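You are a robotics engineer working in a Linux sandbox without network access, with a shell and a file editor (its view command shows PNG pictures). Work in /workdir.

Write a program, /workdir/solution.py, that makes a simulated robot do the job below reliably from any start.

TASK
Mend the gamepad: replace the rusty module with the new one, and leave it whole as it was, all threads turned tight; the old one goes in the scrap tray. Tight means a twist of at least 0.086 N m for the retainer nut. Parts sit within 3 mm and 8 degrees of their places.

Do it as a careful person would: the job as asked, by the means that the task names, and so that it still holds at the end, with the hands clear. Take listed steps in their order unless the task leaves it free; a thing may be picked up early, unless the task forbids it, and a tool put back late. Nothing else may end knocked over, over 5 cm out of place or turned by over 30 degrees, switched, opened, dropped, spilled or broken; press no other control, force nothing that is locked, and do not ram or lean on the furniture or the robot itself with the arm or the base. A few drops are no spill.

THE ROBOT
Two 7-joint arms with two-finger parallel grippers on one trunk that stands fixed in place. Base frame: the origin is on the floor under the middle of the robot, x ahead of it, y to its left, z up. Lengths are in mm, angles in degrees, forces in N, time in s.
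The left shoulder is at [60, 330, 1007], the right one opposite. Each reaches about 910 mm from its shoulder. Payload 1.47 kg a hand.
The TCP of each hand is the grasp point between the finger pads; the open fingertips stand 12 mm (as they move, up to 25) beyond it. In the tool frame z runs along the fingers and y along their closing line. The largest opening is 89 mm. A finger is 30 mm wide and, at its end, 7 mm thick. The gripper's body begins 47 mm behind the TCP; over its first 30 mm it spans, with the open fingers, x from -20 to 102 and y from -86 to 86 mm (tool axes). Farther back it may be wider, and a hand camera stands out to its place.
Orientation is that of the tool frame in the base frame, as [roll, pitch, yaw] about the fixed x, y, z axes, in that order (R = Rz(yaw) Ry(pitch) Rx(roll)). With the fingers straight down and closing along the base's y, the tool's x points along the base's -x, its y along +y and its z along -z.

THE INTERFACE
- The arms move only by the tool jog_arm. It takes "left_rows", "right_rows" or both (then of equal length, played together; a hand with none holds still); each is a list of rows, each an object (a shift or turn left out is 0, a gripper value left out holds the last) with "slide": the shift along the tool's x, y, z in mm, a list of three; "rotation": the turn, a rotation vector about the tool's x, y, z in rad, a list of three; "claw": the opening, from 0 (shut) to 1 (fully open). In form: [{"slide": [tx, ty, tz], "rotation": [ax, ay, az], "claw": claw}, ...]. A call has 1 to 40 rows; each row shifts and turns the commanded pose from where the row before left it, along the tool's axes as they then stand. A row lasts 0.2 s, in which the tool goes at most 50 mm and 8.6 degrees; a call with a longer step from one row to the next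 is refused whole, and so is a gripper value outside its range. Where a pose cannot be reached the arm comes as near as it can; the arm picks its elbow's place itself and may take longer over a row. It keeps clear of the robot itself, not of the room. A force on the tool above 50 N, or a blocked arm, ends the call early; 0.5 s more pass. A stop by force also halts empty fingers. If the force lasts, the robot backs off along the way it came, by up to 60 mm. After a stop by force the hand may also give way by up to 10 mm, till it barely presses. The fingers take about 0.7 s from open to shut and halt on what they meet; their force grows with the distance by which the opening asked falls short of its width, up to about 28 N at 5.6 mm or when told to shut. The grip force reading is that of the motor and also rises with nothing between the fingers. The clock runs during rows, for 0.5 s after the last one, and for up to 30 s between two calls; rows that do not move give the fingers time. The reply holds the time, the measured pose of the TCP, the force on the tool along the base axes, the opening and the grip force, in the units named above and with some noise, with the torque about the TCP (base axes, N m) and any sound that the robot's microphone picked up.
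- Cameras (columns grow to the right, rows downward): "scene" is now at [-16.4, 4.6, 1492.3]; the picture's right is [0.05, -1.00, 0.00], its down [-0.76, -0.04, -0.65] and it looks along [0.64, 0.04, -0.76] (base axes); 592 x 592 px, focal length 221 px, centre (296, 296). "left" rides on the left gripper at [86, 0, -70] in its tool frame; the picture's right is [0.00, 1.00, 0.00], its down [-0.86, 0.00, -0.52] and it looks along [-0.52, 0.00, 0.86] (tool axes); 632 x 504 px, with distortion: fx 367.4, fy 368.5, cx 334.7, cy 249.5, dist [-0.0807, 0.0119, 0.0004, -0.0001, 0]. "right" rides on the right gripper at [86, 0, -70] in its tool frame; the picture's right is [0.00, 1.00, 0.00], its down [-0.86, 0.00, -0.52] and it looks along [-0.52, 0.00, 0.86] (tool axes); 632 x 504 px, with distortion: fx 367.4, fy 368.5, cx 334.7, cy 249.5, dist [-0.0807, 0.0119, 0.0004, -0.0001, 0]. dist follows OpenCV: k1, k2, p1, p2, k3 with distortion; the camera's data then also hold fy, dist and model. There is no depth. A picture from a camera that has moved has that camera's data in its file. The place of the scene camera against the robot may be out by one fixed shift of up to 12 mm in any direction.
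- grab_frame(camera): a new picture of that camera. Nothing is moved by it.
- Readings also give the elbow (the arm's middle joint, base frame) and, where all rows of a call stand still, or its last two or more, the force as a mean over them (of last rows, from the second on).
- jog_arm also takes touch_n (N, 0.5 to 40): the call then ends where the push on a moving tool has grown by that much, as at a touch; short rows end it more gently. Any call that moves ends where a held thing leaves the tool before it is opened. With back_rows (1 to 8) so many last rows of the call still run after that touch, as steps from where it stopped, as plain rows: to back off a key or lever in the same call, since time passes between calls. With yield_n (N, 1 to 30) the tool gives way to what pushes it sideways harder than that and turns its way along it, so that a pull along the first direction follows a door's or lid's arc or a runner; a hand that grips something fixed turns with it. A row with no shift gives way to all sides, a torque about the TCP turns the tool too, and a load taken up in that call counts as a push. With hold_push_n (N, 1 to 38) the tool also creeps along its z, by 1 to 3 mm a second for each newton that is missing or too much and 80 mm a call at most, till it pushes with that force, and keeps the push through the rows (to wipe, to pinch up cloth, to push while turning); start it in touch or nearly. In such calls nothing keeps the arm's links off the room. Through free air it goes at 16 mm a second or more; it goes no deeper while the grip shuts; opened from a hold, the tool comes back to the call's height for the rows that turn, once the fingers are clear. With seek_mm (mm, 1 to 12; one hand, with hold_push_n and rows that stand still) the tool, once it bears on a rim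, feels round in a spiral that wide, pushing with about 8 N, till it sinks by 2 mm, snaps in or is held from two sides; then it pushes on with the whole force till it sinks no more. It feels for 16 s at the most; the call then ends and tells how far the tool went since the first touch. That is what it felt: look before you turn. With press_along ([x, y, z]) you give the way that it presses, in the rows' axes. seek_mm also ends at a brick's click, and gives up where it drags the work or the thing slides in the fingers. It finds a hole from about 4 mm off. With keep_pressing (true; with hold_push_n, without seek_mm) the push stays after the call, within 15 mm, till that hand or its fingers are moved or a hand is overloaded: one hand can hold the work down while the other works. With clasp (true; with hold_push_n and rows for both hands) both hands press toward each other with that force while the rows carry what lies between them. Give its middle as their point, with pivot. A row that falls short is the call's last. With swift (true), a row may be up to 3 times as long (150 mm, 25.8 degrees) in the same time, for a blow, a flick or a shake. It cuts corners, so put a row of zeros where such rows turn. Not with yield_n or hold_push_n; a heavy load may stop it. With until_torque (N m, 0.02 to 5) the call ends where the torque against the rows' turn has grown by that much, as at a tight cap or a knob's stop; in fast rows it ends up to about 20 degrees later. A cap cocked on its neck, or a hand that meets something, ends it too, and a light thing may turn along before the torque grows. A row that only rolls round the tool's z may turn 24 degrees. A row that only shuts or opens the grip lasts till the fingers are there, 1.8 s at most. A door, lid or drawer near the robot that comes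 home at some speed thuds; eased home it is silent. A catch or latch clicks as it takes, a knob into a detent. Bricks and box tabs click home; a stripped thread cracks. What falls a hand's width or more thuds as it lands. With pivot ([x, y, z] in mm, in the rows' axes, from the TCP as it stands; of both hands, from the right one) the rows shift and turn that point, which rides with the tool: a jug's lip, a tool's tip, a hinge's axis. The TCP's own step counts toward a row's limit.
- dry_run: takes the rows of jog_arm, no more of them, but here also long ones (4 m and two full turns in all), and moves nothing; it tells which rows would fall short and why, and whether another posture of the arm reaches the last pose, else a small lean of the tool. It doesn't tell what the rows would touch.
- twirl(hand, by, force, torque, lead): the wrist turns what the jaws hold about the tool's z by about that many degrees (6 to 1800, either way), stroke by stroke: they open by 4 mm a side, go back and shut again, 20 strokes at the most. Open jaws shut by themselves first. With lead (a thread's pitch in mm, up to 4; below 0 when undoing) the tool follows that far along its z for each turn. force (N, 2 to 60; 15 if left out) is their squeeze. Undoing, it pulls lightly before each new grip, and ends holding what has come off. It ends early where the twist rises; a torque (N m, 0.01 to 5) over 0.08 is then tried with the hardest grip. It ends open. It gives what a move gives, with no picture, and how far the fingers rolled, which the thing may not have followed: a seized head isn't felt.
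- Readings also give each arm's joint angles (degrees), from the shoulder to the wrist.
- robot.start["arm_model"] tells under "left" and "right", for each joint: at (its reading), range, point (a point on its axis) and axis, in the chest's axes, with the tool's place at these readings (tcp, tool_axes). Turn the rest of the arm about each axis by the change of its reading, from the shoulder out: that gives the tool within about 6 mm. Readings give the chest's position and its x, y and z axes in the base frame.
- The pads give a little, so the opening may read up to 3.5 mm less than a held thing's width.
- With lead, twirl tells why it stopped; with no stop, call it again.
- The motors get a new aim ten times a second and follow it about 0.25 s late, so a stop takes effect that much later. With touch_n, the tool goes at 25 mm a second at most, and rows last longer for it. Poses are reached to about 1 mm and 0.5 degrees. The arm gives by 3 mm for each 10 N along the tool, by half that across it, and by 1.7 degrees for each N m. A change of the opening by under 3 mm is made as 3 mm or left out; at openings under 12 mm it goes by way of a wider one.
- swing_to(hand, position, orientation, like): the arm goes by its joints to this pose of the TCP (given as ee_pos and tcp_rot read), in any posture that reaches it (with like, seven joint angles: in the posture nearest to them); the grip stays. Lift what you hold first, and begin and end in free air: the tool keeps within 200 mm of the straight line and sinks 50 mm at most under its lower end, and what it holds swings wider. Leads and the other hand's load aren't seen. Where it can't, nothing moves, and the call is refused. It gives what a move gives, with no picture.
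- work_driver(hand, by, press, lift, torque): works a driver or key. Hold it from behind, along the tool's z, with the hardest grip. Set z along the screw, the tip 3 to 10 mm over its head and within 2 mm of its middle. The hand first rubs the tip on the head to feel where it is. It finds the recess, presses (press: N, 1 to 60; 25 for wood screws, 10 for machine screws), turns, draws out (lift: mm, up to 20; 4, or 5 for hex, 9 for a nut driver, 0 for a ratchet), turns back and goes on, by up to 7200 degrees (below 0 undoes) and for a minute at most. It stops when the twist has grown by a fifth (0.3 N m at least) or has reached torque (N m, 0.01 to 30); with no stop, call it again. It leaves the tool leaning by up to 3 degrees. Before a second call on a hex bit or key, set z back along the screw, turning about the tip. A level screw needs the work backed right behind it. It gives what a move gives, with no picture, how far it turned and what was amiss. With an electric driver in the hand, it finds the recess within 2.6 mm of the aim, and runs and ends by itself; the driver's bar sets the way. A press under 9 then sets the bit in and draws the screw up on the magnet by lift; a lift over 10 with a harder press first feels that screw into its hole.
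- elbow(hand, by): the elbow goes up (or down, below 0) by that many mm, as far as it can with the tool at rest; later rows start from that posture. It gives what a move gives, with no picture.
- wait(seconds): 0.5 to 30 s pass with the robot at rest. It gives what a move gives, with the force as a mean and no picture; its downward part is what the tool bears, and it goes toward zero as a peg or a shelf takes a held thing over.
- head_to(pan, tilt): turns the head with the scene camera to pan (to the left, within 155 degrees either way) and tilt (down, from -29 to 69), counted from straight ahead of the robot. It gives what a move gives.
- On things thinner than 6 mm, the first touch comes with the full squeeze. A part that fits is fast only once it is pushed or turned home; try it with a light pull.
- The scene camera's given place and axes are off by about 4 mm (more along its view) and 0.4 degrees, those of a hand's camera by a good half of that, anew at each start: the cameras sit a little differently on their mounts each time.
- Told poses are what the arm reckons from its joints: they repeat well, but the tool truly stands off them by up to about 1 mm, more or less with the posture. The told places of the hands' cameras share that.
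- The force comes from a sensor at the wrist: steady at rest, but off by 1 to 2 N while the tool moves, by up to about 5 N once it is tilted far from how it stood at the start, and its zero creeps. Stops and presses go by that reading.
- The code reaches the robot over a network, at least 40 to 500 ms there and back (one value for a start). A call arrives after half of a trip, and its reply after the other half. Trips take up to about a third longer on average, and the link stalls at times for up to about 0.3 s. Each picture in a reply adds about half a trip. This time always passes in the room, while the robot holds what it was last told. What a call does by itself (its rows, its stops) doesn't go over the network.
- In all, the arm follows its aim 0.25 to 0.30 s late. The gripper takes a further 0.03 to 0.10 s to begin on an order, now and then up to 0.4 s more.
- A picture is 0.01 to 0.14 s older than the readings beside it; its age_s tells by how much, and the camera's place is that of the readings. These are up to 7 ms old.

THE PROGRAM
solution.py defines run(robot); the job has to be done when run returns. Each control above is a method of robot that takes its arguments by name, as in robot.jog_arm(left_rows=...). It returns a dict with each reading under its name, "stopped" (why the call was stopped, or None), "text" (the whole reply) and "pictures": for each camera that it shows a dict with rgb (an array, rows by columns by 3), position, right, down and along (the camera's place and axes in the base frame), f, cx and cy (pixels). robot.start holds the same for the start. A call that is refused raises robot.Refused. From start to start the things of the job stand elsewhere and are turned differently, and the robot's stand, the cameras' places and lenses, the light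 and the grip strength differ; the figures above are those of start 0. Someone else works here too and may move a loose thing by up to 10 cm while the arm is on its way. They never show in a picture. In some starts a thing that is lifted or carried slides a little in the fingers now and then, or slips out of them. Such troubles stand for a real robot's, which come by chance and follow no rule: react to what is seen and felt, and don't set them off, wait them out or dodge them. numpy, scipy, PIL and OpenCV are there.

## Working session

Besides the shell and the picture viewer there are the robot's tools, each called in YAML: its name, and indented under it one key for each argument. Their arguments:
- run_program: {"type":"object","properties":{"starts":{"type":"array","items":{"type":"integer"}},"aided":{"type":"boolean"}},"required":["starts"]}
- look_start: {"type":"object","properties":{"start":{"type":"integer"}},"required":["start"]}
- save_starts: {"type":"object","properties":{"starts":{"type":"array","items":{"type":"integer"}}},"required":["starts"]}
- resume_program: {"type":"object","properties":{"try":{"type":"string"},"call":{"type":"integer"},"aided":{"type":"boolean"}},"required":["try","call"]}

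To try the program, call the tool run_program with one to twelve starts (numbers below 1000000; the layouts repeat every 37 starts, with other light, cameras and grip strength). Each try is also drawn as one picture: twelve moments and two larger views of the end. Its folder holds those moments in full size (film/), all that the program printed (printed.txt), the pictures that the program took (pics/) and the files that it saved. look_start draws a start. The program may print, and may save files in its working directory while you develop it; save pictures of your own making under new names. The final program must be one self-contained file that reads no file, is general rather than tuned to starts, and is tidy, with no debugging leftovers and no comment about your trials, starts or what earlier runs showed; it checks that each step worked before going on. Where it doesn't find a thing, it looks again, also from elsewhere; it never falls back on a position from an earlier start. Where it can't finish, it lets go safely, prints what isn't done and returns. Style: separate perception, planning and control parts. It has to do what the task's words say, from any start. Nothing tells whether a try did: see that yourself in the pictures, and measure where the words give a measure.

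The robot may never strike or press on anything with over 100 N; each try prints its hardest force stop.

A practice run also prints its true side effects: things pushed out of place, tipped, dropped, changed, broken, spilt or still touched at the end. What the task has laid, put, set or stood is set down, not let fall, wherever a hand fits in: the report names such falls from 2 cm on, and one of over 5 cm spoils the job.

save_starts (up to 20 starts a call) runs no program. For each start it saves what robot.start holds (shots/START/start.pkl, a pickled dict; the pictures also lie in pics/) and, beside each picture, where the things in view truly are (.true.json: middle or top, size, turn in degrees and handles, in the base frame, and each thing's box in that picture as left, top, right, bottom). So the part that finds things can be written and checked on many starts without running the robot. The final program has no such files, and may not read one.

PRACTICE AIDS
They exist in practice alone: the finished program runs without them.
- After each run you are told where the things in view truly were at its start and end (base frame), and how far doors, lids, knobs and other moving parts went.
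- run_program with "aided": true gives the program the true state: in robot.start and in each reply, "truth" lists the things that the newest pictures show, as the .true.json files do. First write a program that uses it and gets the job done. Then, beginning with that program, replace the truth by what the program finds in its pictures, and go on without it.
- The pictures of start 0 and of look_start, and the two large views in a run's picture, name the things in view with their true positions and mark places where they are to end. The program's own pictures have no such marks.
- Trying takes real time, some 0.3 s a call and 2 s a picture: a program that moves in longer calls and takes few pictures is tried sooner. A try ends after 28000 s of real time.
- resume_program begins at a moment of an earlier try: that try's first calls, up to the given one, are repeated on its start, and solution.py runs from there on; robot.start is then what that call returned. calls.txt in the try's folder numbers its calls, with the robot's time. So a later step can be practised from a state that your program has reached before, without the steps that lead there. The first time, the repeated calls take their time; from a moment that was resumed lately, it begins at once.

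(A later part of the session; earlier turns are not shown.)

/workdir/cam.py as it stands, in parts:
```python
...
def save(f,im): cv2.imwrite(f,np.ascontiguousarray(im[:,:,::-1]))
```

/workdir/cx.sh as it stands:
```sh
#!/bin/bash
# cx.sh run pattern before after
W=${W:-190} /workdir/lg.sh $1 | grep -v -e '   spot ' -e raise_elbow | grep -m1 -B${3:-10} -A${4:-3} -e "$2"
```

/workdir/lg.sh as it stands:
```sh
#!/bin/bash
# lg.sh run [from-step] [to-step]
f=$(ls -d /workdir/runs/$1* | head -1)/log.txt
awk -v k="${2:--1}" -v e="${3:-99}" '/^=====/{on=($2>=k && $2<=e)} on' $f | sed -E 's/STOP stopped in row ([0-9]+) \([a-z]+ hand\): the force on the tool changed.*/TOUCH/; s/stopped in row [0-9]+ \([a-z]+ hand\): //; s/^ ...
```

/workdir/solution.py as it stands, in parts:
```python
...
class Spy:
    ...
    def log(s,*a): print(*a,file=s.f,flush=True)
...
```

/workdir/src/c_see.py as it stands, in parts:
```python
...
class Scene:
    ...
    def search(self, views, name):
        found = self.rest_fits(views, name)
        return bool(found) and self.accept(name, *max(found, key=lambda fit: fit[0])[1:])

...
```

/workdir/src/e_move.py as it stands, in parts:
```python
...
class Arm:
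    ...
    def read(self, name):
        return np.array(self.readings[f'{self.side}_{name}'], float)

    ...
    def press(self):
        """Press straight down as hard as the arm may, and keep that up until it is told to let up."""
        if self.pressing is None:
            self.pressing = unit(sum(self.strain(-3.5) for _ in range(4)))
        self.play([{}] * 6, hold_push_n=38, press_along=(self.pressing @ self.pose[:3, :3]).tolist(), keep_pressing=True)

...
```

run_program:
  starts: [100,101,102,103,104,105,106,107,108,109,110,111]
  aided: false

```text
start 100: the program ran to its end; ended at 984 s after 519 calls; force stops 0; side effects: none; picture: runs/063_start100/film.png
truly, at the start (base frame, mm): gamepad body middle [693.0, 12.0, 766.0], turned 7.0 degrees; module middle [554.0, 15.0, 750.0], turned -136.0 degrees; top shell middle [693.0, 12.0, 770.0], turned 7.0 degrees; direction cross middle [634.0, 33.0, 791.0], turned 7.0 degrees; thumb cap middle [662.0, 17.0, 795.0], turned 7.0 degrees; thumb cap middle [721.0, 24.0, 795.0], turned 7.0 degrees; scrap tray top [432.0, -22.0, 744.0], turned -9.0 degrees; leaflet middle [575.0, 254.0, 873.0], turned 0.0 degrees; scrap tray middle [432.0, -22.0, 751.0], turned -9.0 degrees; pulley sheave middle [545.0, 435.0, 749.0], turned 180.0 degrees
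truly, at the end (base frame, mm): gamepad body middle [693.0, 11.0, 766.0], turned 7.0 degrees; module middle [662.0, 16.0, 774.0], turned -173.0 degrees; top shell middle [693.0, 11.0, 770.0], turned 7.0 degrees; direction cross middle [634.0, 32.0, 791.0], turned 5.0 degrees; thumb cap middle [662.0, 16.0, 795.0], turned 7.0 degrees; thumb cap middle [721.0, 24.0, 795.0], turned 8.0 degrees; rusty module middle [433.0, -21.0, 764.0], turned -99.0 degrees; scrap tray top [432.0, -22.0, 744.0], turned -9.0 degrees; leaflet middle [575.0, 254.0, 873.0], turned 0.0 degrees; pulley sheave middle [545.0, 435.0, 749.0], turned 180.0 degrees; flanged bearing middle [583.0, 520.0, 748.0], turned 180.0 degrees; flanged bearing middle [645.0, 520.0, 748.0], turned 180.0 degrees; knurled nut middle [570.0, 595.0, 747.0], turned -180.0 degrees; knurled nut middle [640.0, 595.0, 747.0], turned -180.0 degrees; pulley wall plate middle [820.0, 455.0, 776.0], turned 180.0 degrees
done to step 20

start 101: the program ran to its end; ended at 976 s after 530 calls; force stops 0; side effects: none; picture: runs/063_start101/film.png
truly, at the start (base frame, mm): gamepad body middle [681.0, -96.0, 766.0], turned -1.0 degrees; module middle [643.0, 21.0, 750.0], turned 170.0 degrees; top shell middle [681.0, -96.0, 770.0], turned -1.0 degrees; direction cross middle [627.0, -67.0, 791.0], turned -1.0 degrees; thumb cap middle [651.0, -87.0, 795.0], turned -1.0 degrees; thumb cap middle [711.0, -88.0, 795.0], turned -1.0 degrees; scrap tray top [537.0, 59.0, 744.0], turned -61.0 degrees; leaflet middle [575.0, 254.0, 873.0], turned 0.0 degrees; scrap tray middle [537.0, 59.0, 751.0], turned -61.0 degrees; pulley sheave middle [545.0, 435.0, 749.0], turned 180.0 degrees
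truly, at the end (base frame, mm): gamepad body middle [681.0, -97.0, 766.0], turned -1.0 degrees; module middle [651.0, -87.0, 774.0], turned 178.0 degrees; top shell middle [681.0, -97.0, 770.0], turned -1.0 degrees; direction cross middle [627.0, -68.0, 791.0], turned 87.0 degrees; thumb cap middle [651.0, -87.0, 795.0], turned -1.0 degrees; thumb cap middle [711.0, -89.0, 795.0], turned 1.0 degrees; rusty module middle [537.0, 60.0, 764.0], turned 29.0 degrees; scrap tray top [538.0, 60.0, 744.0], turned -61.0 degrees; leaflet middle [575.0, 254.0, 873.0], turned 0.0 degrees; pulley sheave middle [545.0, 435.0, 749.0], turned 180.0 degrees; flanged bearing middle [583.0, 520.0, 748.0], turned 180.0 degrees; flanged bearing middle [645.0, 520.0, 748.0], turned 180.0 degrees; knurled nut middle [570.0, 595.0, 747.0], turned -180.0 degrees; knurled nut middle [640.0, 595.0, 747.0], turned -180.0 degrees; pulley wall plate middle [820.0, 455.0, 776.0], turned 180.0 degrees
Mishap: the fingers missed the cross.
done to step 20

start 102: the program ran to its end; ended at 1024 s after 545 calls; force stops 1, the hardest at 50 N; side effects: none; picture: runs/063_start102/film.png
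truly, at the start (base frame, mm): gamepad body middle [563.0, -122.0, 766.0], turned -37.0 degrees; module middle [543.0, 59.0, 750.0], turned -61.0 degrees; top shell middle [563.0, -122.0, 770.0], turned -37.0 degrees; direction cross middle [536.0, -67.0, 791.0], turned -37.0 degrees; thumb cap middle [545.0, -97.0, 795.0], turned -37.0 degrees; thumb cap middle [593.0, -133.0, 795.0], turned -37.0 degrees; scrap tray top [473.0, 132.0, 744.0], turned -40.0 degrees; scrap tray middle [473.0, 132.0, 751.0], turned -40.0 degrees; leaflet middle [727.0, 197.0, 873.0], turned -45.0 degrees
truly, at the end (base frame, mm): gamepad body middle [564.0, -122.0, 766.0], turned -37.0 degrees; module middle [545.0, -97.0, 774.0], turned 52.0 degrees; top shell middle [564.0, -122.0, 770.0], turned -37.0 degrees; direction cross middle [537.0, -67.0, 791.0], turned -38.0 degrees; thumb cap middle [545.0, -97.0, 795.0], turned -38.0 degrees; thumb cap middle [593.0, -133.0, 795.0], turned -36.0 degrees; rusty module middle [472.0, 132.0, 764.0], turned 51.0 degrees; scrap tray top [473.0, 132.0, 744.0], turned -40.0 degrees; leaflet middle [727.0, 197.0, 873.0], turned -45.0 degrees
Mishap: the right hand did not get to its goal: stopped in row 2 (left hand): the force on the tool passed its limit at 50 N (the readings are from after the stop); the commanded pose is now the measured one.
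done to step 20

start 103: the program ran to its end; ended at 994 s after 556 calls; force stops 0; side effects: none; picture: runs/063_start103/film.png
truly, at the start (base frame, mm): gamepad body middle [602.0, -3.0, 766.0], turned -82.0 degrees; module middle [729.0, -202.0, 750.0], turned -32.0 degrees; top shell middle [602.0, -3.0, 770.0], turned -82.0 degrees; direction cross middle [622.0, 55.0, 791.0], turned -82.0 degrees; thumb cap middle [606.0, 28.0, 795.0], turned -82.0 degrees; thumb cap middle [614.0, -31.0, 795.0], turned -82.0 degrees; scrap tray top [489.0, 165.0, 744.0], turned -49.0 degrees; scrap tray middle [489.0, 165.0, 751.0], turned -49.0 degrees; leaflet middle [727.0, 197.0, 873.0], turned -45.0 degrees
truly, at the end (base frame, mm): gamepad body middle [602.0, -2.0, 766.0], turned -82.0 degrees; module middle [607.0, 29.0, 774.0], turned 8.0 degrees; top shell middle [602.0, -2.0, 770.0], turned -82.0 degrees; direction cross middle [622.0, 56.0, 791.0], turned -82.0 degrees; thumb cap middle [607.0, 29.0, 795.0], turned -85.0 degrees; thumb cap middle [615.0, -31.0, 795.0], turned -80.0 degrees; rusty module middle [488.0, 164.0, 764.0], turned 42.0 degrees; scrap tray top [489.0, 166.0, 744.0], turned -49.0 degrees; leaflet middle [727.0, 197.0, 873.0], turned -45.0 degrees
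done to step 20

start 104: the program ran to its end; ended at 982 s after 515 calls; force stops 0; side effects: none; picture: runs/063_start104/film.png
truly, at the start (base frame, mm): gamepad body middle [659.0, -173.0, 766.0], turned -2.0 degrees; module middle [638.0, -22.0, 750.0], turned -126.0 degrees; top shell middle [659.0, -173.0, 770.0], turned -2.0 degrees; direction cross middle [605.0, -144.0, 791.0], turned -2.0 degrees; thumb cap middle [630.0, -163.0, 795.0], turned -2.0 degrees; thumb cap middle [690.0, -165.0, 795.0], turned -2.0 degrees; scrap tray top [529.0, 33.0, 744.0], turned -58.0 degrees; scrap tray middle [529.0, 33.0, 751.0], turned -58.0 degrees; leaflet middle [692.0, 162.0, 873.0], turned -45.0 degrees
truly, at the end (base frame, mm): gamepad body middle [659.0, -173.0, 766.0], turned -2.0 degrees; module middle [629.0, -163.0, 774.0], turned 88.0 degrees; top shell middle [659.0, -173.0, 770.0], turned -2.0 degrees; direction cross middle [605.0, -144.0, 791.0], turned -3.0 degrees; thumb cap middle [629.0, -163.0, 795.0], turned -2.0 degrees; thumb cap middle [689.0, -165.0, 795.0], turned -1.0 degrees; rusty module middle [529.0, 33.0, 764.0], turned 32.0 degrees; scrap tray top [529.0, 33.0, 744.0], turned -58.0 degrees; leaflet middle [692.0, 162.0, 873.0], turned -45.0 degrees
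done to step 20

start 105: the program ran to its end; ended at 1360 s after 661 calls; force stops 0; side effects: none; picture: runs/063_start105/film.png
truly, at the start (base frame, mm): gamepad body middle [648.0, -168.0, 766.0], turned 8.0 degrees; module middle [841.0, -353.0, 750.0], turned 21.0 degrees; top shell middle [648.0, -168.0, 770.0], turned 8.0 degrees; direction cross middle [590.0, -148.0, 791.0], turned 8.0 degrees; thumb cap middle [617.0, -164.0, 795.0], turned 8.0 degrees; thumb cap middle [676.0, -156.0, 795.0], turned 8.0 degrees; scrap tray top [510.0, -4.0, 744.0], turned -74.0 degrees; scrap tray middle [510.0, -4.0, 751.0], turned -74.0 degrees; leaflet middle [763.0, 91.0, 873.0], turned -45.0 degrees
truly, at the end (base frame, mm): gamepad body middle [648.0, -168.0, 766.0], turned 8.0 degrees; module middle [617.0, -163.0, 774.0], turned -172.0 degrees; top shell middle [648.0, -168.0, 770.0], turned 8.0 degrees; direction cross middle [590.0, -148.0, 791.0], turned 6.0 degrees; thumb cap middle [617.0, -163.0, 795.0], turned 5.0 degrees; thumb cap middle [676.0, -155.0, 795.0], turned 9.0 degrees; rusty module middle [509.0, -4.0, 764.0], turned 16.0 degrees; scrap tray top [510.0, -3.0, 744.0], turned -74.0 degrees
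Mishap: the new module is nowhere in sight.
done to step 20

start 106: the program ran to its end; ended at 1019 s after 538 calls; force stops 0; side effects: none; picture: runs/063_start106/film.png
truly, at the start (base frame, mm): gamepad body middle [633.0, 14.0, 766.0], turned -78.0 degrees; module middle [805.0, -86.0, 750.0], turned 60.0 degrees; top shell middle [633.0, 14.0, 770.0], turned -78.0 degrees; direction cross middle [648.0, 74.0, 791.0], turned -78.0 degrees; thumb cap middle [635.0, 45.0, 795.0], turned -78.0 degrees; thumb cap middle [648.0, -13.0, 795.0], turned -78.0 degrees; scrap tray top [524.0, 164.0, 744.0], turned -35.0 degrees; scrap tray middle [524.0, 164.0, 751.0], turned -35.0 degrees
truly, at the end (base frame, mm): gamepad body middle [633.0, 14.0, 766.0], turned -78.0 degrees; module middle [635.0, 45.0, 774.0], turned -168.0 degrees; top shell middle [633.0, 14.0, 770.0], turned -78.0 degrees; direction cross middle [649.0, 74.0, 791.0], turned -78.0 degrees; thumb cap middle [635.0, 45.0, 795.0], turned -79.0 degrees; thumb cap middle [648.0, -14.0, 795.0], turned -77.0 degrees; rusty module middle [524.0, 164.0, 764.0], turned 55.0 degrees; scrap tray top [524.0, 165.0, 744.0], turned -35.0 degrees; leaflet middle [763.0, 233.0, 873.0], turned -45.0 degrees
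done to step 20

start 107: the program ran to its end; ended at 1128 s after 539 calls; force stops 0; side effects: none; picture: runs/063_start107/film.png
truly, at the start (base frame, mm): gamepad body middle [635.0, -121.0, 766.0], turned -79.0 degrees; module middle [702.0, 12.0, 750.0], turned -33.0 degrees; top shell middle [635.0, -121.0, 770.0], turned -79.0 degrees; direction cross middle [652.0, -61.0, 791.0], turned -79.0 degrees; thumb cap middle [638.0, -90.0, 795.0], turned -79.0 degrees; thumb cap middle [650.0, -148.0, 795.0], turned -79.0 degrees; scrap tray top [530.0, 36.0, 744.0], turned 115.0 degrees; scrap tray middle [530.0, 36.0, 751.0], turned 115.0 degrees; leaflet middle [727.0, 197.0, 873.0], turned -45.0 degrees
truly, at the end (base frame, mm): gamepad body middle [635.0, -121.0, 766.0], turned -79.0 degrees; module middle [638.0, -90.0, 774.0], turned 11.0 degrees; top shell middle [635.0, -121.0, 770.0], turned -79.0 degrees; direction cross middle [652.0, -62.0, 791.0], turned -81.0 degrees; thumb cap middle [638.0, -90.0, 795.0], turned -81.0 degrees; thumb cap middle [649.0, -149.0, 795.0], turned -77.0 degrees; rusty module middle [531.0, 35.0, 764.0], turned 25.0 degrees; scrap tray top [531.0, 36.0, 744.0], turned 115.0 degrees; leaflet middle [727.0, 197.0, 873.0], turned -45.0 degrees
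done to step 20

start 108: the program ran to its end; ended at 1047 s after 510 calls; force stops 0; side effects: none; picture: runs/063_start108/film.png
truly, at the start (base frame, mm): gamepad body middle [545.0, -138.0, 766.0], turned 2.0 degrees; module middle [709.0, -53.0, 750.0], turned -76.0 degrees; top shell middle [545.0, -138.0, 770.0], turned 2.0 degrees; direction cross middle [489.0, -112.0, 791.0], turned 2.0 degrees; thumb cap middle [515.0, -130.0, 795.0], turned 2.0 degrees; thumb cap middle [575.0, -128.0, 795.0], turned 2.0 degrees; scrap tray top [333.0, -101.0, 744.0], turned -29.0 degrees; leaflet middle [425.0, 104.0, 873.0], turned 0.0 degrees; scrap tray middle [333.0, -101.0, 751.0], turned -29.0 degrees; pulley sheave middle [395.0, 285.0, 749.0], turned 180.0 degrees; pulley sheave middle [490.0, 285.0, 749.0], turned 180.0 degrees
truly, at the end (base frame, mm): gamepad body middle [545.0, -137.0, 766.0], turned 2.0 degrees; module middle [514.0, -129.0, 774.0], turned -88.0 degrees; top shell middle [545.0, -137.0, 770.0], turned 2.0 degrees; direction cross middle [489.0, -111.0, 791.0], turned 1.0 degrees; thumb cap middle [514.0, -129.0, 795.0], turned 1.0 degrees; thumb cap middle [574.0, -127.0, 795.0], turned 3.0 degrees; rusty module middle [333.0, -101.0, 764.0], turned 61.0 degrees; scrap tray top [333.0, -100.0, 744.0], turned -29.0 degrees; knurled nut middle [490.0, 445.0, 747.0], turned -180.0 degrees; cover plate middle [670.0, 440.0, 754.0], turned 180.0 degrees; flanged bearing middle [495.0, 370.0, 748.0], turned 180.0 degrees; cover rest middle [670.0, 440.0, 746.0], turned 180.0 degrees; knurled nut middle [420.0, 445.0, 747.0], turned -180.0 degrees; flanged bearing middle [433.0, 370.0, 748.0], turned 180.0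 degrees; pulley sheave middle [490.0, 285.0, 749.0], turned 180.0 degrees; pulley wall plate middle [670.0, 305.0, 776.0], turned 180.0 degrees
done to step 20

start 109: the program ran to its end; ended at 998 s after 542 calls; force stops 0; side effects: none; picture: runs/063_start109/film.png
truly, at the start (base frame, mm): gamepad body middle [706.0, -159.0, 766.0], turned -76.0 degrees; module middle [874.0, -193.0, 750.0], turned 12.0 degrees; top shell middle [706.0, -159.0, 770.0], turned -76.0 degrees; direction cross middle [720.0, -99.0, 791.0], turned -76.0 degrees; thumb cap middle [708.0, -128.0, 795.0], turned -76.0 degrees; thumb cap middle [722.0, -186.0, 795.0], turned -76.0 degrees; scrap tray top [606.0, 112.0, 744.0], turned -71.0 degrees; scrap tray middle [606.0, 112.0, 751.0], turned -71.0 degrees; leaflet middle [833.0, 162.0, 873.0], turned -45.0 degrees
truly, at the end (base frame, mm): gamepad body middle [706.0, -158.0, 766.0], turned -76.0 degrees; top shell middle [706.0, -158.0, 770.0], turned -76.0 degrees; direction cross middle [720.0, -98.0, 791.0], turned -78.0 degrees; thumb cap middle [722.0, -185.0, 795.0], turned -77.0 degrees; rusty module middle [607.0, 111.0, 764.0], turned 18.0 degrees; scrap tray top [607.0, 112.0, 744.0], turned -71.0 degrees
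done to step 20

start 110: the program ran to its end; ended at 1144 s after 611 calls; force stops 0; side effects: none; picture: runs/063_start110/film.png
truly, at the start (base frame, mm): gamepad body middle [649.0, -238.0, 766.0], turned -53.0 degrees; module middle [822.0, -354.0, 750.0], turned 84.0 degrees; top shell middle [649.0, -238.0, 770.0], turned -53.0 degrees; direction cross middle [639.0, -177.0, 791.0], turned -53.0 degrees; thumb cap middle [638.0, -209.0, 795.0], turned -53.0 degrees; thumb cap middle [674.0, -257.0, 795.0], turned -53.0 degrees; scrap tray top [578.0, -48.0, 744.0], turned -63.0 degrees; scrap tray middle [578.0, -48.0, 751.0], turned -63.0 degrees; leaflet middle [727.0, 56.0, 873.0], turned -45.0 degrees
truly, at the end (base frame, mm): gamepad body middle [649.0, -238.0, 766.0], turned -53.0 degrees; module middle [638.0, -209.0, 774.0], turned -53.0 degrees; top shell middle [649.0, -238.0, 770.0], turned -53.0 degrees; direction cross middle [638.0, -177.0, 791.0], turned -54.0 degrees; thumb cap middle [638.0, -209.0, 795.0], turned 106.0 degrees; thumb cap middle [674.0, -257.0, 795.0], turned -105.0 degrees; rusty module middle [578.0, -48.0, 764.0], turned 27.0 degrees; scrap tray top [578.0, -48.0, 744.0], turned -63.0 degrees
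Mishap: the new module did not click home.
done to step 20

start 111: the program ran to its end; ended at 1097 s after 594 calls; force stops 0; side effects: none; picture: runs/063_start111/film.png
truly, at the start (base frame, mm): gamepad body middle [634.0, -49.0, 766.0], turned -58.0 degrees; module middle [783.0, -92.0, 750.0], turned -171.0 degrees; top shell middle [634.0, -49.0, 770.0], turned -58.0 degrees; direction cross middle [629.0, 13.0, 791.0], turned -58.0 degrees; thumb cap middle [626.0, -19.0, 795.0], turned -58.0 degrees; thumb cap middle [658.0, -70.0, 795.0], turned -58.0 degrees; scrap tray top [503.0, 95.0, 744.0], turned -124.0 degrees; scrap tray middle [503.0, 95.0, 751.0], turned -124.0 degrees; leaflet middle [727.0, 197.0, 873.0], turned -45.0 degrees
truly, at the end (base frame, mm): gamepad body middle [634.0, -49.0, 766.0], turned -58.0 degrees; module middle [626.0, -18.0, 774.0], turned 122.0 degrees; top shell middle [634.0, -49.0, 770.0], turned -58.0 degrees; direction cross middle [629.0, 13.0, 791.0], turned -60.0 degrees; thumb cap middle [626.0, -18.0, 795.0], turned -109.0 degrees; thumb cap middle [658.0, -69.0, 795.0], turned -57.0 degrees; rusty module middle [504.0, 94.0, 764.0], turned 146.0 degrees; scrap tray top [503.0, 95.0, 744.0], turned -124.0 degrees; leaflet middle [727.0, 197.0, 873.0], turned -45.0 degrees
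Mishap: the new module did not click home.
done to step 20
```

```bash
cd /workdir && ./cx.sh 063_start101 MISHAP 8 12; echo; ./cx.sh 063_start102 MISHAP 12 6; echo; grep -h -B1 intray runs/063*/log.txt | grep -v '^--' | awk '{printf "%s ", $0; if (NR%2==0) print ""}' | cut -c1-130
```

```text
422 shift>order R [460.9 -44.8 809.8] F [-1.2 -1.5 13.0] Mz 0.02 w 0.0  
423 shift>order R [464.2 -42.9 822.4] F [0.0 0.2 -0.1] Mz 0.0 w 0.0  
424 go>order R [464.3 -42.6 860.1] F [0.0 0.3 0.0] Mz 0.02 w 0.0  
===== 16 fit the cross call 424
425 go>order R [618.9 -98.6 816.0] F [0.1 0.3 0.2] Mz 0.01 w 32.0  q [16 36 8 93 -6 52 -11] el 1214
    see cross [620.1 -99.2 738.9] -98.2 share 0.86 [0.6 0.3 0. ]
427 lower>order R [620.5 -98.9 766.2] F [-0.3 -0.1 -0.1] Mz 0.01 w 32.0  
428 grip>order R [620.5 -98.9 766.2] F [-0.2 0.0 0.0] Mz 0.01 w 0.0  
MISHAP Trouble('the fingers missed the cross') 
430 grip>order R [620.5 -98.9 766.2] F [-0.2 0.0 -0.1] Mz 0.01 w 8.2  
431 shift>order R [620.3 -99.1 864.7] F [-0.1 0.3 -0.1] Mz 0.0 w 8.2  
432 go>order R [452.2 -47.7 876.1] F [0.0 0.3 0.1] Mz 0.01 w 88.9  q [6 10 30 122 -7 50 -105] el 1287
    see pad [452.2 -47.6 738.9] -74.1 share 0.78 [-0.5 -0.1  0. ]
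434 go>order R [621.0 -99.1 877.5] F [0.0 0.1 0.1] Mz 0.02 w 88.9  q [5 33 22 89 -13 61 -102] el 1226
437 go>order R [619.9 -98.4 966.6] F [0.0 -0.1 0.1] Mz 0.01 w 88.9  q [12 27 14 81 -7 72 -51] el 1244
439 go>order R [619.6 -99.8 876.8] F [-0.3 0.1 -0.1] Mz 0.01 w 88.9  q [19 31 5 90 -3 60 2] el 1231
441 go>order R [620.1 -98.6 877.2] F [-0.4 0.2 0.0] Mz 0.01 w 88.9  q [26 31 -5 90 3 59 53] el 1232
443 go>order R [620.5 -99.7 966.3] F [-0.2 0.1 -0.1] Mz 0.01 w 88.9  q [33 28 -14 80 7 73 106] el 1242
    FOUND cross [640.6 -51.1 743.9] tilt 0
445 go>order R [641.0 -51.0 816.7] F [-0.1 0.3 0.0] Mz 0.01 w 32.0  q [30 43 -6 80 5 57 77] el 1185
    see cross [640.7 -50.8 738.9] 80.5 share 1.0 [0.2 0.3 0. ]

198 go>order L [444.0 -33.0 852.8] F [-1.2 -0.3 -1.9] Mz 0.14 w 0.0  q [18 13 15 133 98 38 132] el 1280
199 go>order L [567.4 30.9 792.8] F [-2.5 -0.2 -2.5] Mz 0.23 w 0.0  q [24 27 5 121 151 24 106] el 1243
200 go>order R [608.6 -24.9 836.6] F [-0.1 -0.2 0.0] Mz -0.02 w 28.7  q [36 39 -10 85 8 57 124] el 1204
    see pad [594.7 -53.3 740.2] -99.0 share 0.85 [-0.3  0.5  0. ]
202 go>order L [567.7 30.9 781.7] F [-2.4 -0.3 -2.3] Mz 0.21 w 0.0  
203 lower>order L [568.0 30.3 774.1] F [-2.5 -0.3 -1.9] Mz 0.23 w 0.0 TOUCH
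204 <genexpr>>strain>shift>order L [568.0 30.3 774.0] F [-5.4 1.4 4.9] Mz 0.24 w 0.0  
205 <genexpr>>strain>shift>order L [567.9 30.3 774.0] F [-6.1 2.2 9.6] Mz 0.23 w 0.0  
206 <genexpr>>strain>shift>order L [567.8 30.4 774.0] F [-6.4 2.2 13.3] Mz 0.26 w 0.0  
207 <genexpr>>strain>shift>order L [567.7 30.4 773.9] F [-7.7 2.7 19.3] Mz 0.26 w 0.0  
208 press>order L [567.6 30.9 773.8] F [-12.2 5.7 45.7] Mz 0.25 w 0.0  
209 go>order R [610.3 -25.6 834.6] F [-0.2 -0.1 -0.4] Mz -0.01 w 28.7 STOP the force on the tool passed its limit a stops so far: 1 the hardest at 50 N q [36 39 -10 84 8 57 124] el 1202
MISHAP Trouble('the right hand did not get to its goal: the force on the tool passed its limit at 50 N (the readings are from after the stop); the commanded pose is now the measured one') 
211 shift>order R [609.9 -25.7 865.9] F [-0.3 -0.2 -0.1] Mz -0.02 w 28.7  stops so far: 1 the hardest at 50 N 
212 shift>order L [573.6 27.4 792.0] F [-2.6 -0.4 -2.9] Mz 0.26 w 0.0  stops so far: 1 the hardest at 50 N 
213 go>order R [499.8 -619.1 979.6] F [0.1 -0.3 -0.2] Mz -0.01 w 28.7  stops so far: 1 the hardest at 50 N q [-10 11 -25 102 5 68 -37] el 1285
214 go>order L [445.3 -35.3 852.3] F [-1.4 -0.2 -2.0] Mz 0.16 w 0.0  stops so far: 1 the hardest at 50 N q [16 14 16 133 101 40 128] el 1278
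215 go>order L [589.9 191.1 1165.5] F [-1.9 -0.9 -3.1] Mz 0.29 w 0.0  stops so far: 1 the hardest at 50 N q [-7 4 -4 109 83 86 156] el 1295
216 swing>order L [560.1 450.4 1110.4] F [-0.3 -0.1 -0.3] Mz 0.0 w 0.0  stops so far: 1 the hardest at 50 N q [-12 8 -2 84 0 88 -89] el 1290

    see old module [432.6 -21.1 742.9] -99.0 share 0.89 [-0.1  0.1  0. ]   intray True 
    see old module [537.1  59.2 742.9] 28.8 share 0.99 [ 0.3 -0.1  0. ]   intray True 
    see old module [472.1 131.5 744.2] 50.0 share 0.96 [-0.4 -0.5  0. ]   intray True 
    see old module [489.9 164.4 745. ] 40.9 share 0.98 [-0.2 -0.8  0. ]   intray True 
    see old module [528.9  33.5 743.8] 32.2 share 0.93 [0.3 0.  0. ]   intray True 
    see old module [509.5  -4.  742.9] 16.2 share 0.98 [-0.1 -0.1  0. ]   intray True 
    see old module [524.7 163.2 744. ] 55.6 share 0.85 [ 0.  -0.1  0. ]   intray True 
    see old module [530.9  35.4 743.6] 25.1 share 0.93 [-0.   0.4  0. ]   intray True 
    see old module [ 332.7 -100.9  743.3] 60.7 share 0.97 [-0.1  0.2  0. ]   intray True 
    see old module [608.5 112.9 745.9] 18.7 share 0.67 [2.5 1.3 0. ]   intray True 
    see old module [578.3 -48.9 743.4] 27.3 share 0.93 [0.5 0.1 0. ]   intray True 
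    see old module [503.1  93.7 743.5] 146.0 share 0.86 [-0.7 -0.6  0. ]   intray True 
```

View /workdir/runs/063_start109/film.png

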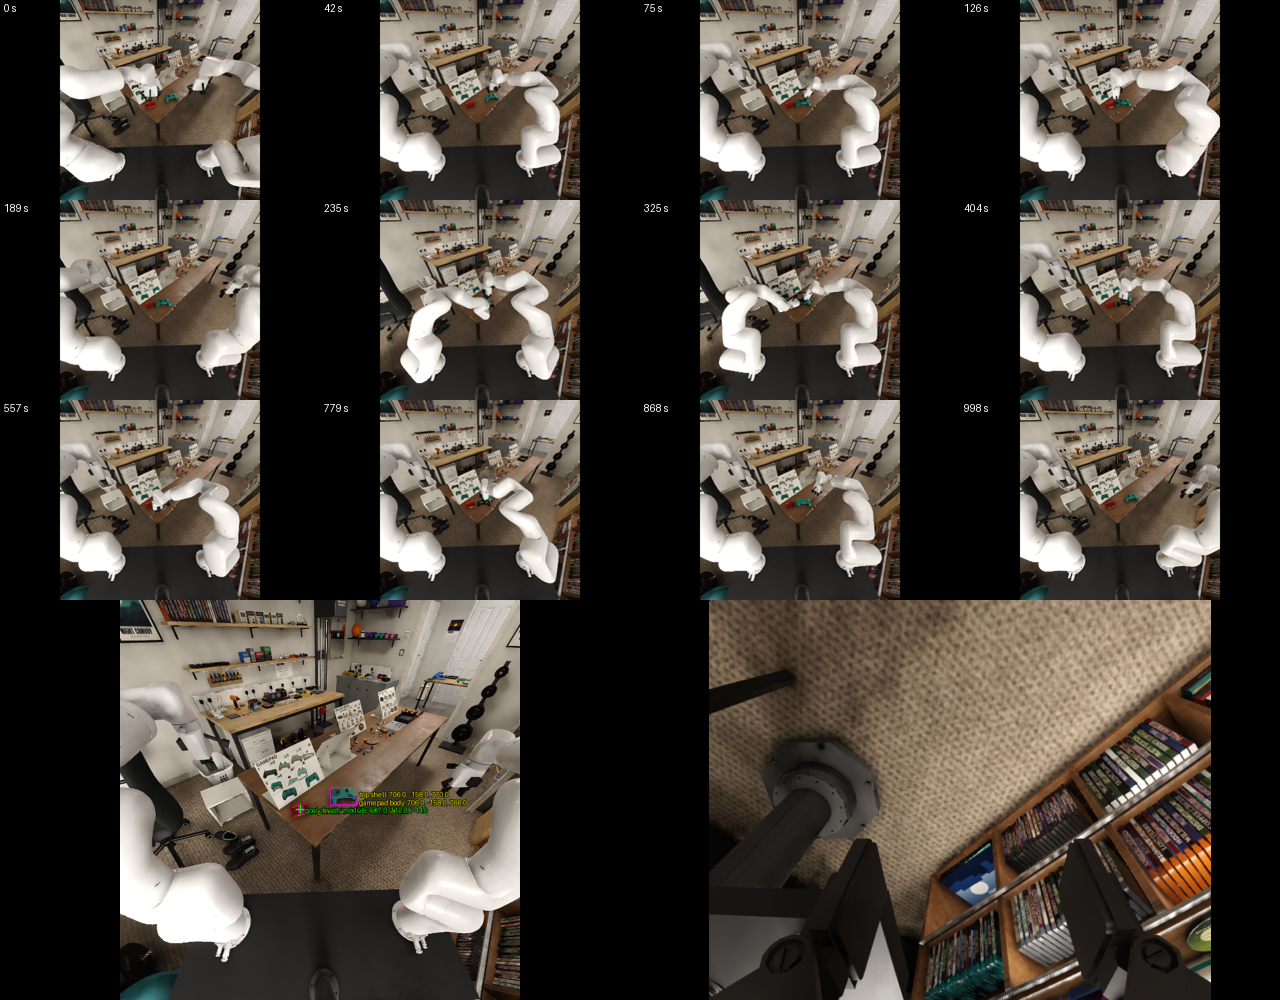

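```bash
cd /workdir && cat > w/last.py <<'EOF'
import sys,glob
from PIL import Image,ImageDraw
ds=sorted(sum([glob.glob(f'/workdir/runs/{a}*') for a in sys.argv[1:]],[]))
W,H=316,252
im=Image.new('RGB',(4*W,H*((len(ds)+3)//4)))
for k,d in enumerate(ds):
    p=Image.open(sorted(glob.glob(d+'/pics/*right.png'))[-1]).convert('RGB').resize((W,H)); ImageDraw.Draw(p).text((4,4),d.split('start')[-1],fill='yellow'); im.paste(p,(k%4*W,k//4*H))
im.save('/workdir/v/last.png')
EOF
python3 w/last.py 063; ./cx.sh 063_start110 MISHAP 26 1 | cut -c1-140; echo; ./cx.sh 063_start111 MISHAP 26 1 | cut -c1-140
```

```text
287 go>order R [677.2 -234.1 789.3] F [-0.5 0.5 0.0] Mz 0.0 w 19.9  stops so far: 3 
288 settle>order R [677.8 -235.2 790.4] F [-0.3 0.9 0.0] Mz 0.0 w 19.9  stops so far: 3 
289 lower>order R [677.8 -234.8 785.4] F [-0.3 0.7 0.2] Mz 0.0 w 19.9 TOUCH
  proud 1.49 [0.24 0.12]
290 grip>order R [677.8 -234.9 785.4] F [-0.2 0.7 0.0] Mz 0.0 w 28.8  stops so far: 3 
291 go>order R [677.8 -235.1 835.7] F [-0.5 0.3 -0.3] Mz 0.0 w 28.8  stops so far: 3 
292 go>order R [677.9 -234.1 868.4] F [-0.3 0.0 -0.5] Mz 0.0 w 0.0  stops so far: 3 q [11 36 -3 84 2 61 116] el 1215
    see pad [ 659.9 -259.9  739.4] -108.3 share 0.81 [ 0.3 -0.4  0. ]
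294 lower>order R [678.4 -234.2 819.6] F [-0.5 0.6 0.7] Mz 0.0 w 0.0 TOUCH
  thumb 1.30
295 <genexpr>>strain>shift>order R [678.9 -233.9 819.3] F [-1.0 0.5 5.4] Mz 0.0 w 0.0  stops so far: 3 
296 <genexpr>>strain>shift>order R [679.8 -233.2 818.6] F [-0.9 0.3 8.2] Mz 0.0 w 0.0  stops so far: 3 
297 <genexpr>>strain>shift>order R [680.7 -233.9 818.7] F [-2.2 -0.2 12.4] Mz 0.0 w 0.0  stops so far: 3 
298 <genexpr>>strain>shift>order R [680.7 -234.1 818.6] F [-2.9 -0.6 16.1] Mz -0.01 w 0.0  stops so far: 3 
299 press>order R [685.0 -236.7 818.6] F [-6.4 -5.7 38.3] Mz 0.0 w 0.0  stops so far: 3 
  pressed 0.30
300 shift>order R [681.0 -234.3 818.5] F [-1.9 -0.8 13.9] Mz 0.01 w 0.0  stops so far: 3 
301 shift>order R [679.7 -235.1 827.2] F [-0.4 0.5 -0.3] Mz 0.0 w 0.0  stops so far: 3 
302 go>order R [679.4 -234.8 869.1] F [-0.7 0.3 -0.2] Mz -0.01 w 0.0  stops so far: 3 
303 go>order R [677.1 -234.1 832.8] F [-0.2 0.3 0.0] Mz 0.0 w 28.8  stops so far: 3 q [12 38 -4 86 2 56 116] el 1206
    see pad [ 660.1 -259.6  739.4] -108.1 share 0.81 [0.2 0.3 0. ]
305 lower>order R [679.1 -233.9 785.6] F [-0.5 0.1 0.0] Mz 0.01 w 28.8  stops so far: 3 
306 settle>order R [677.9 -233.7 784.4] F [-0.2 0.5 0.1] Mz 0.0 w 28.8  stops so far: 3 
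307 grip>order R [677.9 -233.7 784.4] F [-0.1 0.2 0.3] Mz 0.0 w 19.9  stops so far: 3 
308 shift>order R [677.9 -233.7 788.1] F [-0.3 0.7 -0.5] Mz -0.01 w 19.9  stops so far: 3 
309 tug>order R [678.3 -233.6 784.4] F [-0.1 0.8 0.5] Mz 0.01 w 19.9  stops so far: 3 
MISHAP Trouble('the new module did not click home') 
311 grip>order R [678.1 -233.5 784.4] F [-0.3 0.7 0.7] Mz 0.01 w 19.9  stops so far: 3 

    see new module [626.9 -55.  803.5] -95.6 share 0.7 [-0.1 -0.1  0. ]
272 go>order R [627.5 -55.8 790.6] F [0.8 0.0 -0.1] Mz 0.01 w 20.0  
273 lower>order R [627.8 -55.6 786.0] F [0.5 0.0 0.5] Mz 0.01 w 20.0 TOUCH
  proud 1.20 [ 0.35 -0.07]
274 grip>order R [627.8 -55.6 785.9] F [0.6 -0.2 0.2] Mz 0.01 w 28.8  
275 go>order R [628.0 -55.2 836.1] F [0.5 -0.3 0.2] Mz 0.01 w 28.8  
276 go>order R [626.6 -55.7 868.3] F [0.4 -0.2 0.1] Mz 0.01 w 0.0  q [40 38 -19 82 13 62 115] el 1208
    see pad [615.3 -84.3 739.5] -96.4 share 0.82 [ 0.1 -0.3  0. ]
278 lower>order R [627.7 -55.2 819.2] F [0.7 0.1 0.7] Mz 0.01 w 0.0 TOUCH
  thumb 0.80
279 <genexpr>>strain>shift>order R [628.4 -54.7 819.0] F [-0.2 -0.4 5.4] Mz 0.02 w 0.0  
280 <genexpr>>strain>shift>order R [629.6 -55.0 818.5] F [0.2 -0.2 8.6] Mz 0.01 w 0.0  
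281 <genexpr>>strain>shift>order R [630.7 -54.4 818.4] F [-0.8 -1.2 12.7] Mz 0.01 w 0.0  
282 <genexpr>>strain>shift>order R [631.0 -54.9 818.4] F [-1.5 -1.7 16.6] Mz 0.01 w 0.0  
283 press>order R [637.2 -56.2 818.5] F [-1.3 -6.0 37.0] Mz 0.04 w 0.0  
  pressed 0.10
284 shift>order R [631.5 -55.2 818.4] F [0.4 -1.8 13.1] Mz 0.01 w 0.0  
285 shift>order R [628.8 -55.2 827.7] F [0.4 -0.2 0.6] Mz 0.01 w 0.0  
286 go>order R [628.6 -55.3 868.7] F [0.5 -0.4 0.1] Mz 0.01 w 0.0  
287 go>order R [627.4 -55.5 833.7] F [0.3 -0.1 0.3] Mz 0.02 w 28.8  q [39 40 -18 84 14 58 114] el 1198
    see pad [615.4 -83.9 739.5] -96.3 share 0.78 [0.2 0.4 0. ]
289 lower>order R [627.7 -54.3 784.3] F [0.6 -0.2 0.2] Mz 0.02 w 28.8  
290 settle>order R [627.8 -55.3 784.7] F [0.8 0.0 0.2] Mz 0.01 w 28.8  
291 grip>order R [627.8 -55.2 784.7] F [0.8 0.2 0.0] Mz 0.02 w 20.0  
292 shift>order R [627.6 -55.5 788.8] F [0.7 -0.2 -0.3] Mz 0.02 w 20.0  
293 tug>order R [627.9 -55.4 784.6] F [0.7 -0.4 -0.3] Mz 0.02 w 20.0  
MISHAP Trouble('the new module did not click home') 
295 grip>order R [627.9 -55.5 784.8] F [0.5 -0.2 -0.2] Mz 0.01 w 20.0  
```

View /workdir/v/last.png

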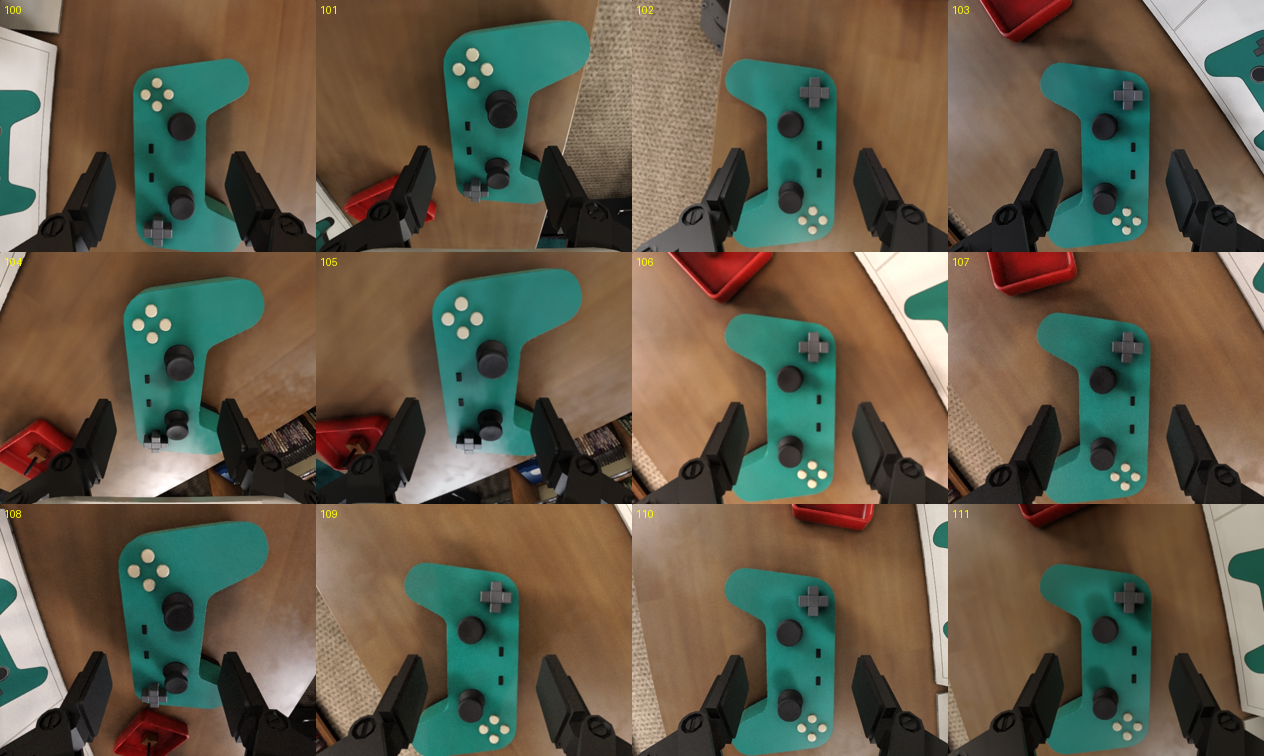

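```bash
cd /workdir && for r in 110 111; do ./lg.sh 063_start$r 12 12 | sed -n '/MISHAP/,$p' | grep -e press -e heard -e thumb -e proud -e FOUND -e tug | cut -c1-130; echo; done; cat > w/pr.py <<'EOF'
import glob,re,sys
for d in sorted(sum([glob.glob(f'runs/{a}*') for a in sys.argv[1:]],[])):
    try: L=open(d+'/log.txt').read().split('\n')
    except: continue
    step=-1; out=[]; p0=None; pull=0; sn=''
    for l in L:
        m=re.match(r'===== (\d+)',l)
        if m: step=int(m[1]); continue
        m=re.search(r'\[(.*?)\] F \[(.*?)\]',l)
        if not m: continue
        P=[float(x) for x in m[1].split(',')]; F=[float(x) for x in m[2].split(',')]
        if step==11 and 'pull>' in l: pull=max(pull,-F[2])
        if step!=12: continue
        if 'feel>lower' in l: p0=P; sn=''
        if 'strain' in l and 'snap' in l: sn=f'snap@{F[2]:.0f}'
        if re.search(r'press(>order)? R',l) and p0: out.append(f"d({P[0]-p0[0]:.0f},{P[1]-p0[1]:.0f}) F({F[0]:.0f},{F[1]:.0f},{F[2]:.0f}) {sn}{'SNAP' if 'snap' in l else ''}")
    if out: print(d[5:].ljust(14),f'pull {pull:.0f}',' | '.join(out))
EOF
python3 w/pr.py 05 06
```

```text
    FOUND new module [ 572.3 -164.8  759.4] tilt 0
  proud 1.20 [0.07 0.21]
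  thumb 1.30
351 <genexpr>>strain>shift>order R [677.8 -233.2 818.2] F [-2.9 -0.4 12.1] Mz -0.01 w 0.0  heard: snap stops so far: 3 
353 press>order R [678.0 -233.2 817.8] F [-16.2 -2.2 40.9] Mz -0.02 w 0.0  stops so far: 3 
  pressed -0.5
  thumb -0.19
364 press>order R [659.0 -291.3 817.4] F [-9.0 -0.7 41.7] Mz 0.02 w 0.0  stops so far: 3 
  pressed -0.89

    FOUND new module [508.9 -35.4 759.5] tilt 0
  proud 1.19 [0.29 0.64]
  thumb 0.80
330 <genexpr>>strain>shift>order R [629.0 -54.3 817.6] F [-2.5 -1.3 12.1] Mz 0.01 w 0.0  heard: snap 
332 press>order R [629.1 -54.2 817.3] F [-12.9 -7.0 40.0] Mz 0.0 w 0.0  
  pressed -1.10
  thumb -0.29
343 press>order R [621.2 -114.3 817.4] F [-9.7 -3.4 42.6] Mz 0.01 w 0.0  
  pressed -0.99

050_start21    pull 0 d(2,1) F(-13,-10,39) snap@12 | d(-0,-0) F(-7,-5,42) 
050_start24    pull 0 d(1,1) F(-13,-12,41) snap@12 | d(-0,-1) F(-9,-6,42) 
050_start27    pull 0 d(0,0) F(-8,-6,41) snap@10 | d(-0,-0) F(-8,-5,43) 
050_start7     pull 0 d(2,0) F(-16,-5,39) snap@17 | d(0,0) F(-9,-2,41) 
051_start16    pull 0 d(-0,-0) F(-9,-3,43)  | d(-0,-0) F(-10,-2,43) 
051_start22    pull 0 d(-0,0) F(-10,-4,41)  | d(-0,-0) F(-10,-2,43) 
051_start34    pull 0 d(-1,0) F(-11,-4,42) snap@5 | d(-0,-0) F(-9,-2,44) 
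051_start4     pull 0 d(-1,0) F(-11,-3,41) snap@9 | d(-0,-0) F(-12,-1,41) 
052_start1     pull 0 d(-1,0) F(-9,-8,42) snap@9 | d(-0,-0) F(-11,-6,42) 
052_start2     pull 0 d(-0,0) F(-14,-2,42) snap@10 | d(-1,-0) F(-8,0,42) 
052_start26    pull 1 d(-1,-1) F(-8,-7,43) snap@10 | d(0,-0) F(-8,-4,42) 
052_start3     pull 0 d(0,0) F(-10,-10,41) snap@8 | d(-0,-0) F(-7,-6,41) 
052_start35    pull 0 d(0,-0) F(-10,-4,41)  | d(-0,-0) F(-11,-4,42) 
052_start5     pull 0 d(1,0) F(-12,-5,40) snap@14 | d(-1,-0) F(-8,-2,42) 
052_start6     pull 0 d(-0,0) F(-11,-7,41) snap@8 | d(-0,-0) F(-10,-5,42) 
052_start8     pull 0 d(-0,-0) F(-13,-8,42) snap@14 | d(-0,-0) F(-9,-4,43) 
055_start31    pull 0 d(-0,-0) F(-12,-3,41) snap@9 | d(-0,-0) F(-10,-3,43) 
057_start20    pull 1 d(-1,-0) F(-10,-6,42) snap@8 | d(-0,-0) F(-11,-4,43) 
057_start46    pull 0 d(2,1) F(-13,-5,40) snap@13 | d(-0,-0) F(-8,-2,43) 
057_start47    pull 1 d(1,0) F(-11,-6,42)  | d(-0,0) F(-9,-3,42) 
057_start49    pull 0 d(0,1) F(-11,-6,40) snap@12 | d(-0,-0) F(-9,-4,42) 
057_start50    pull 0 d(2,2) F(-16,-6,40) snap@11 | d(-0,0) F(-9,-2,42) 
057_start51    pull 0 d(1,0) F(-12,-6,41) snap@13 | d(-0,-0) F(-11,-3,43) 
057_start52    pull 0 d(-0,0) F(-10,-9,41) snap@15 | d(-0,-0) F(-8,-6,43) 
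057_start54    pull 0 d(1,1) F(-12,-7,40) snap@13 | d(-0,-0) F(-9,-5,43) 
057_start55    pull 0 d(1,1) F(-12,-6,40) snap@14 | d(-1,0) F(-8,-2,42) 
062_start0     pull 0 d(-0,-0) F(-11,-5,42) snap@14 | d(-0,-0) F(-10,-2,42) 
062_start1022  pull 0 d(-0,0) F(-13,-1,41) snap@8 | d(-0,-0) F(-12,-0,43) 
062_start1024  pull 0 d(1,0) F(-14,-4,42) snap@10 | d(-0,-0) F(-11,-1,43) 
062_start1031  pull 0 d(10,-0) F(1,-4,37)  | d(1,1) F(-14,-7,39) snap@12 | d(-0,-0) F(-8,-4,42) 
062_start1039  pull 0 d(-0,-1) F(-9,-10,42) snap@9 | d(0,-0) F(-7,-6,42) 
062_start1044  pull 0 d(-1,-0) F(-9,-2,41) snap@8 | d(-0,0) F(-8,-1,41) 
062_start1072  pull 0 d(0,0) F(-12,-2,42) snap@9 | d(-0,-0) F(-12,-1,42) 
062_start28    pull 0 d(-0,0) F(-11,-7,41) snap@8 | d(-0,-0) F(-8,-5,42) 
062_start29    pull 0 d(0,-0) F(-12,-7,42) snap@10 | d(-0,-0) F(-11,-4,42) 
062_start30    pull 0 d(-0,-0) F(-8,-3,42)  | d(-1,-0) F(-9,-2,43) 
062_start56    pull 0 d(1,1) F(-12,-9,40) snap@12 | d(-0,-1) F(-10,-5,43) 
063_start100   pull 0 d(1,1) F(-12,-8,41) snap@10 | d(-0,-0) F(-9,-5,44) 
063_start101   pull 0 d(0,1) F(-9,-7,41) snap@10 | d(-0,-0) F(-8,-6,44) 
063_start102   pull 0 d(0,0) F(-12,-7,40) snap@8 | d(0,0) F(-11,-4,42) 
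063_start103   pull 0 d(0,0) F(-12,-7,41) snap@14 | d(-1,-0) F(-9,-5,42) 
063_start104   pull 0 d(-0,-1) F(-11,-4,41)  | d(-0,-0) F(-9,-3,42) 
063_start105   pull 0 d(0,-0) F(-13,-4,42) snap@9 | d(-0,0) F(-11,-2,42) 
063_start106   pull 1 d(1,0) F(-18,-10,40) snap@16 | d(-0,-0) F(-7,-2,40) 
063_start107   pull 0 d(1,0) F(-13,-4,41) snap@9 | d(-0,-0) F(-9,-2,42) 
063_start108   pull 0 d(1,1) F(-11,-4,40) snap@15 | d(-0,-0) F(-9,-3,43) 
063_start109   pull 0 d(-0,0) F(-12,-5,41)  | d(-0,-0) F(-10,-4,42) 
063_start110   pull 0 d(7,-2) F(-6,-6,38)  | d(1,-0) F(-16,-2,41) snap@12 | d(-1,-0) F(-9,-1,42) 
063_start111   pull 0 d(10,-1) F(-1,-6,37)  | d(2,1) F(-13,-7,40) snap@12 | d(-0,0) F(-10,-3,43) 
```

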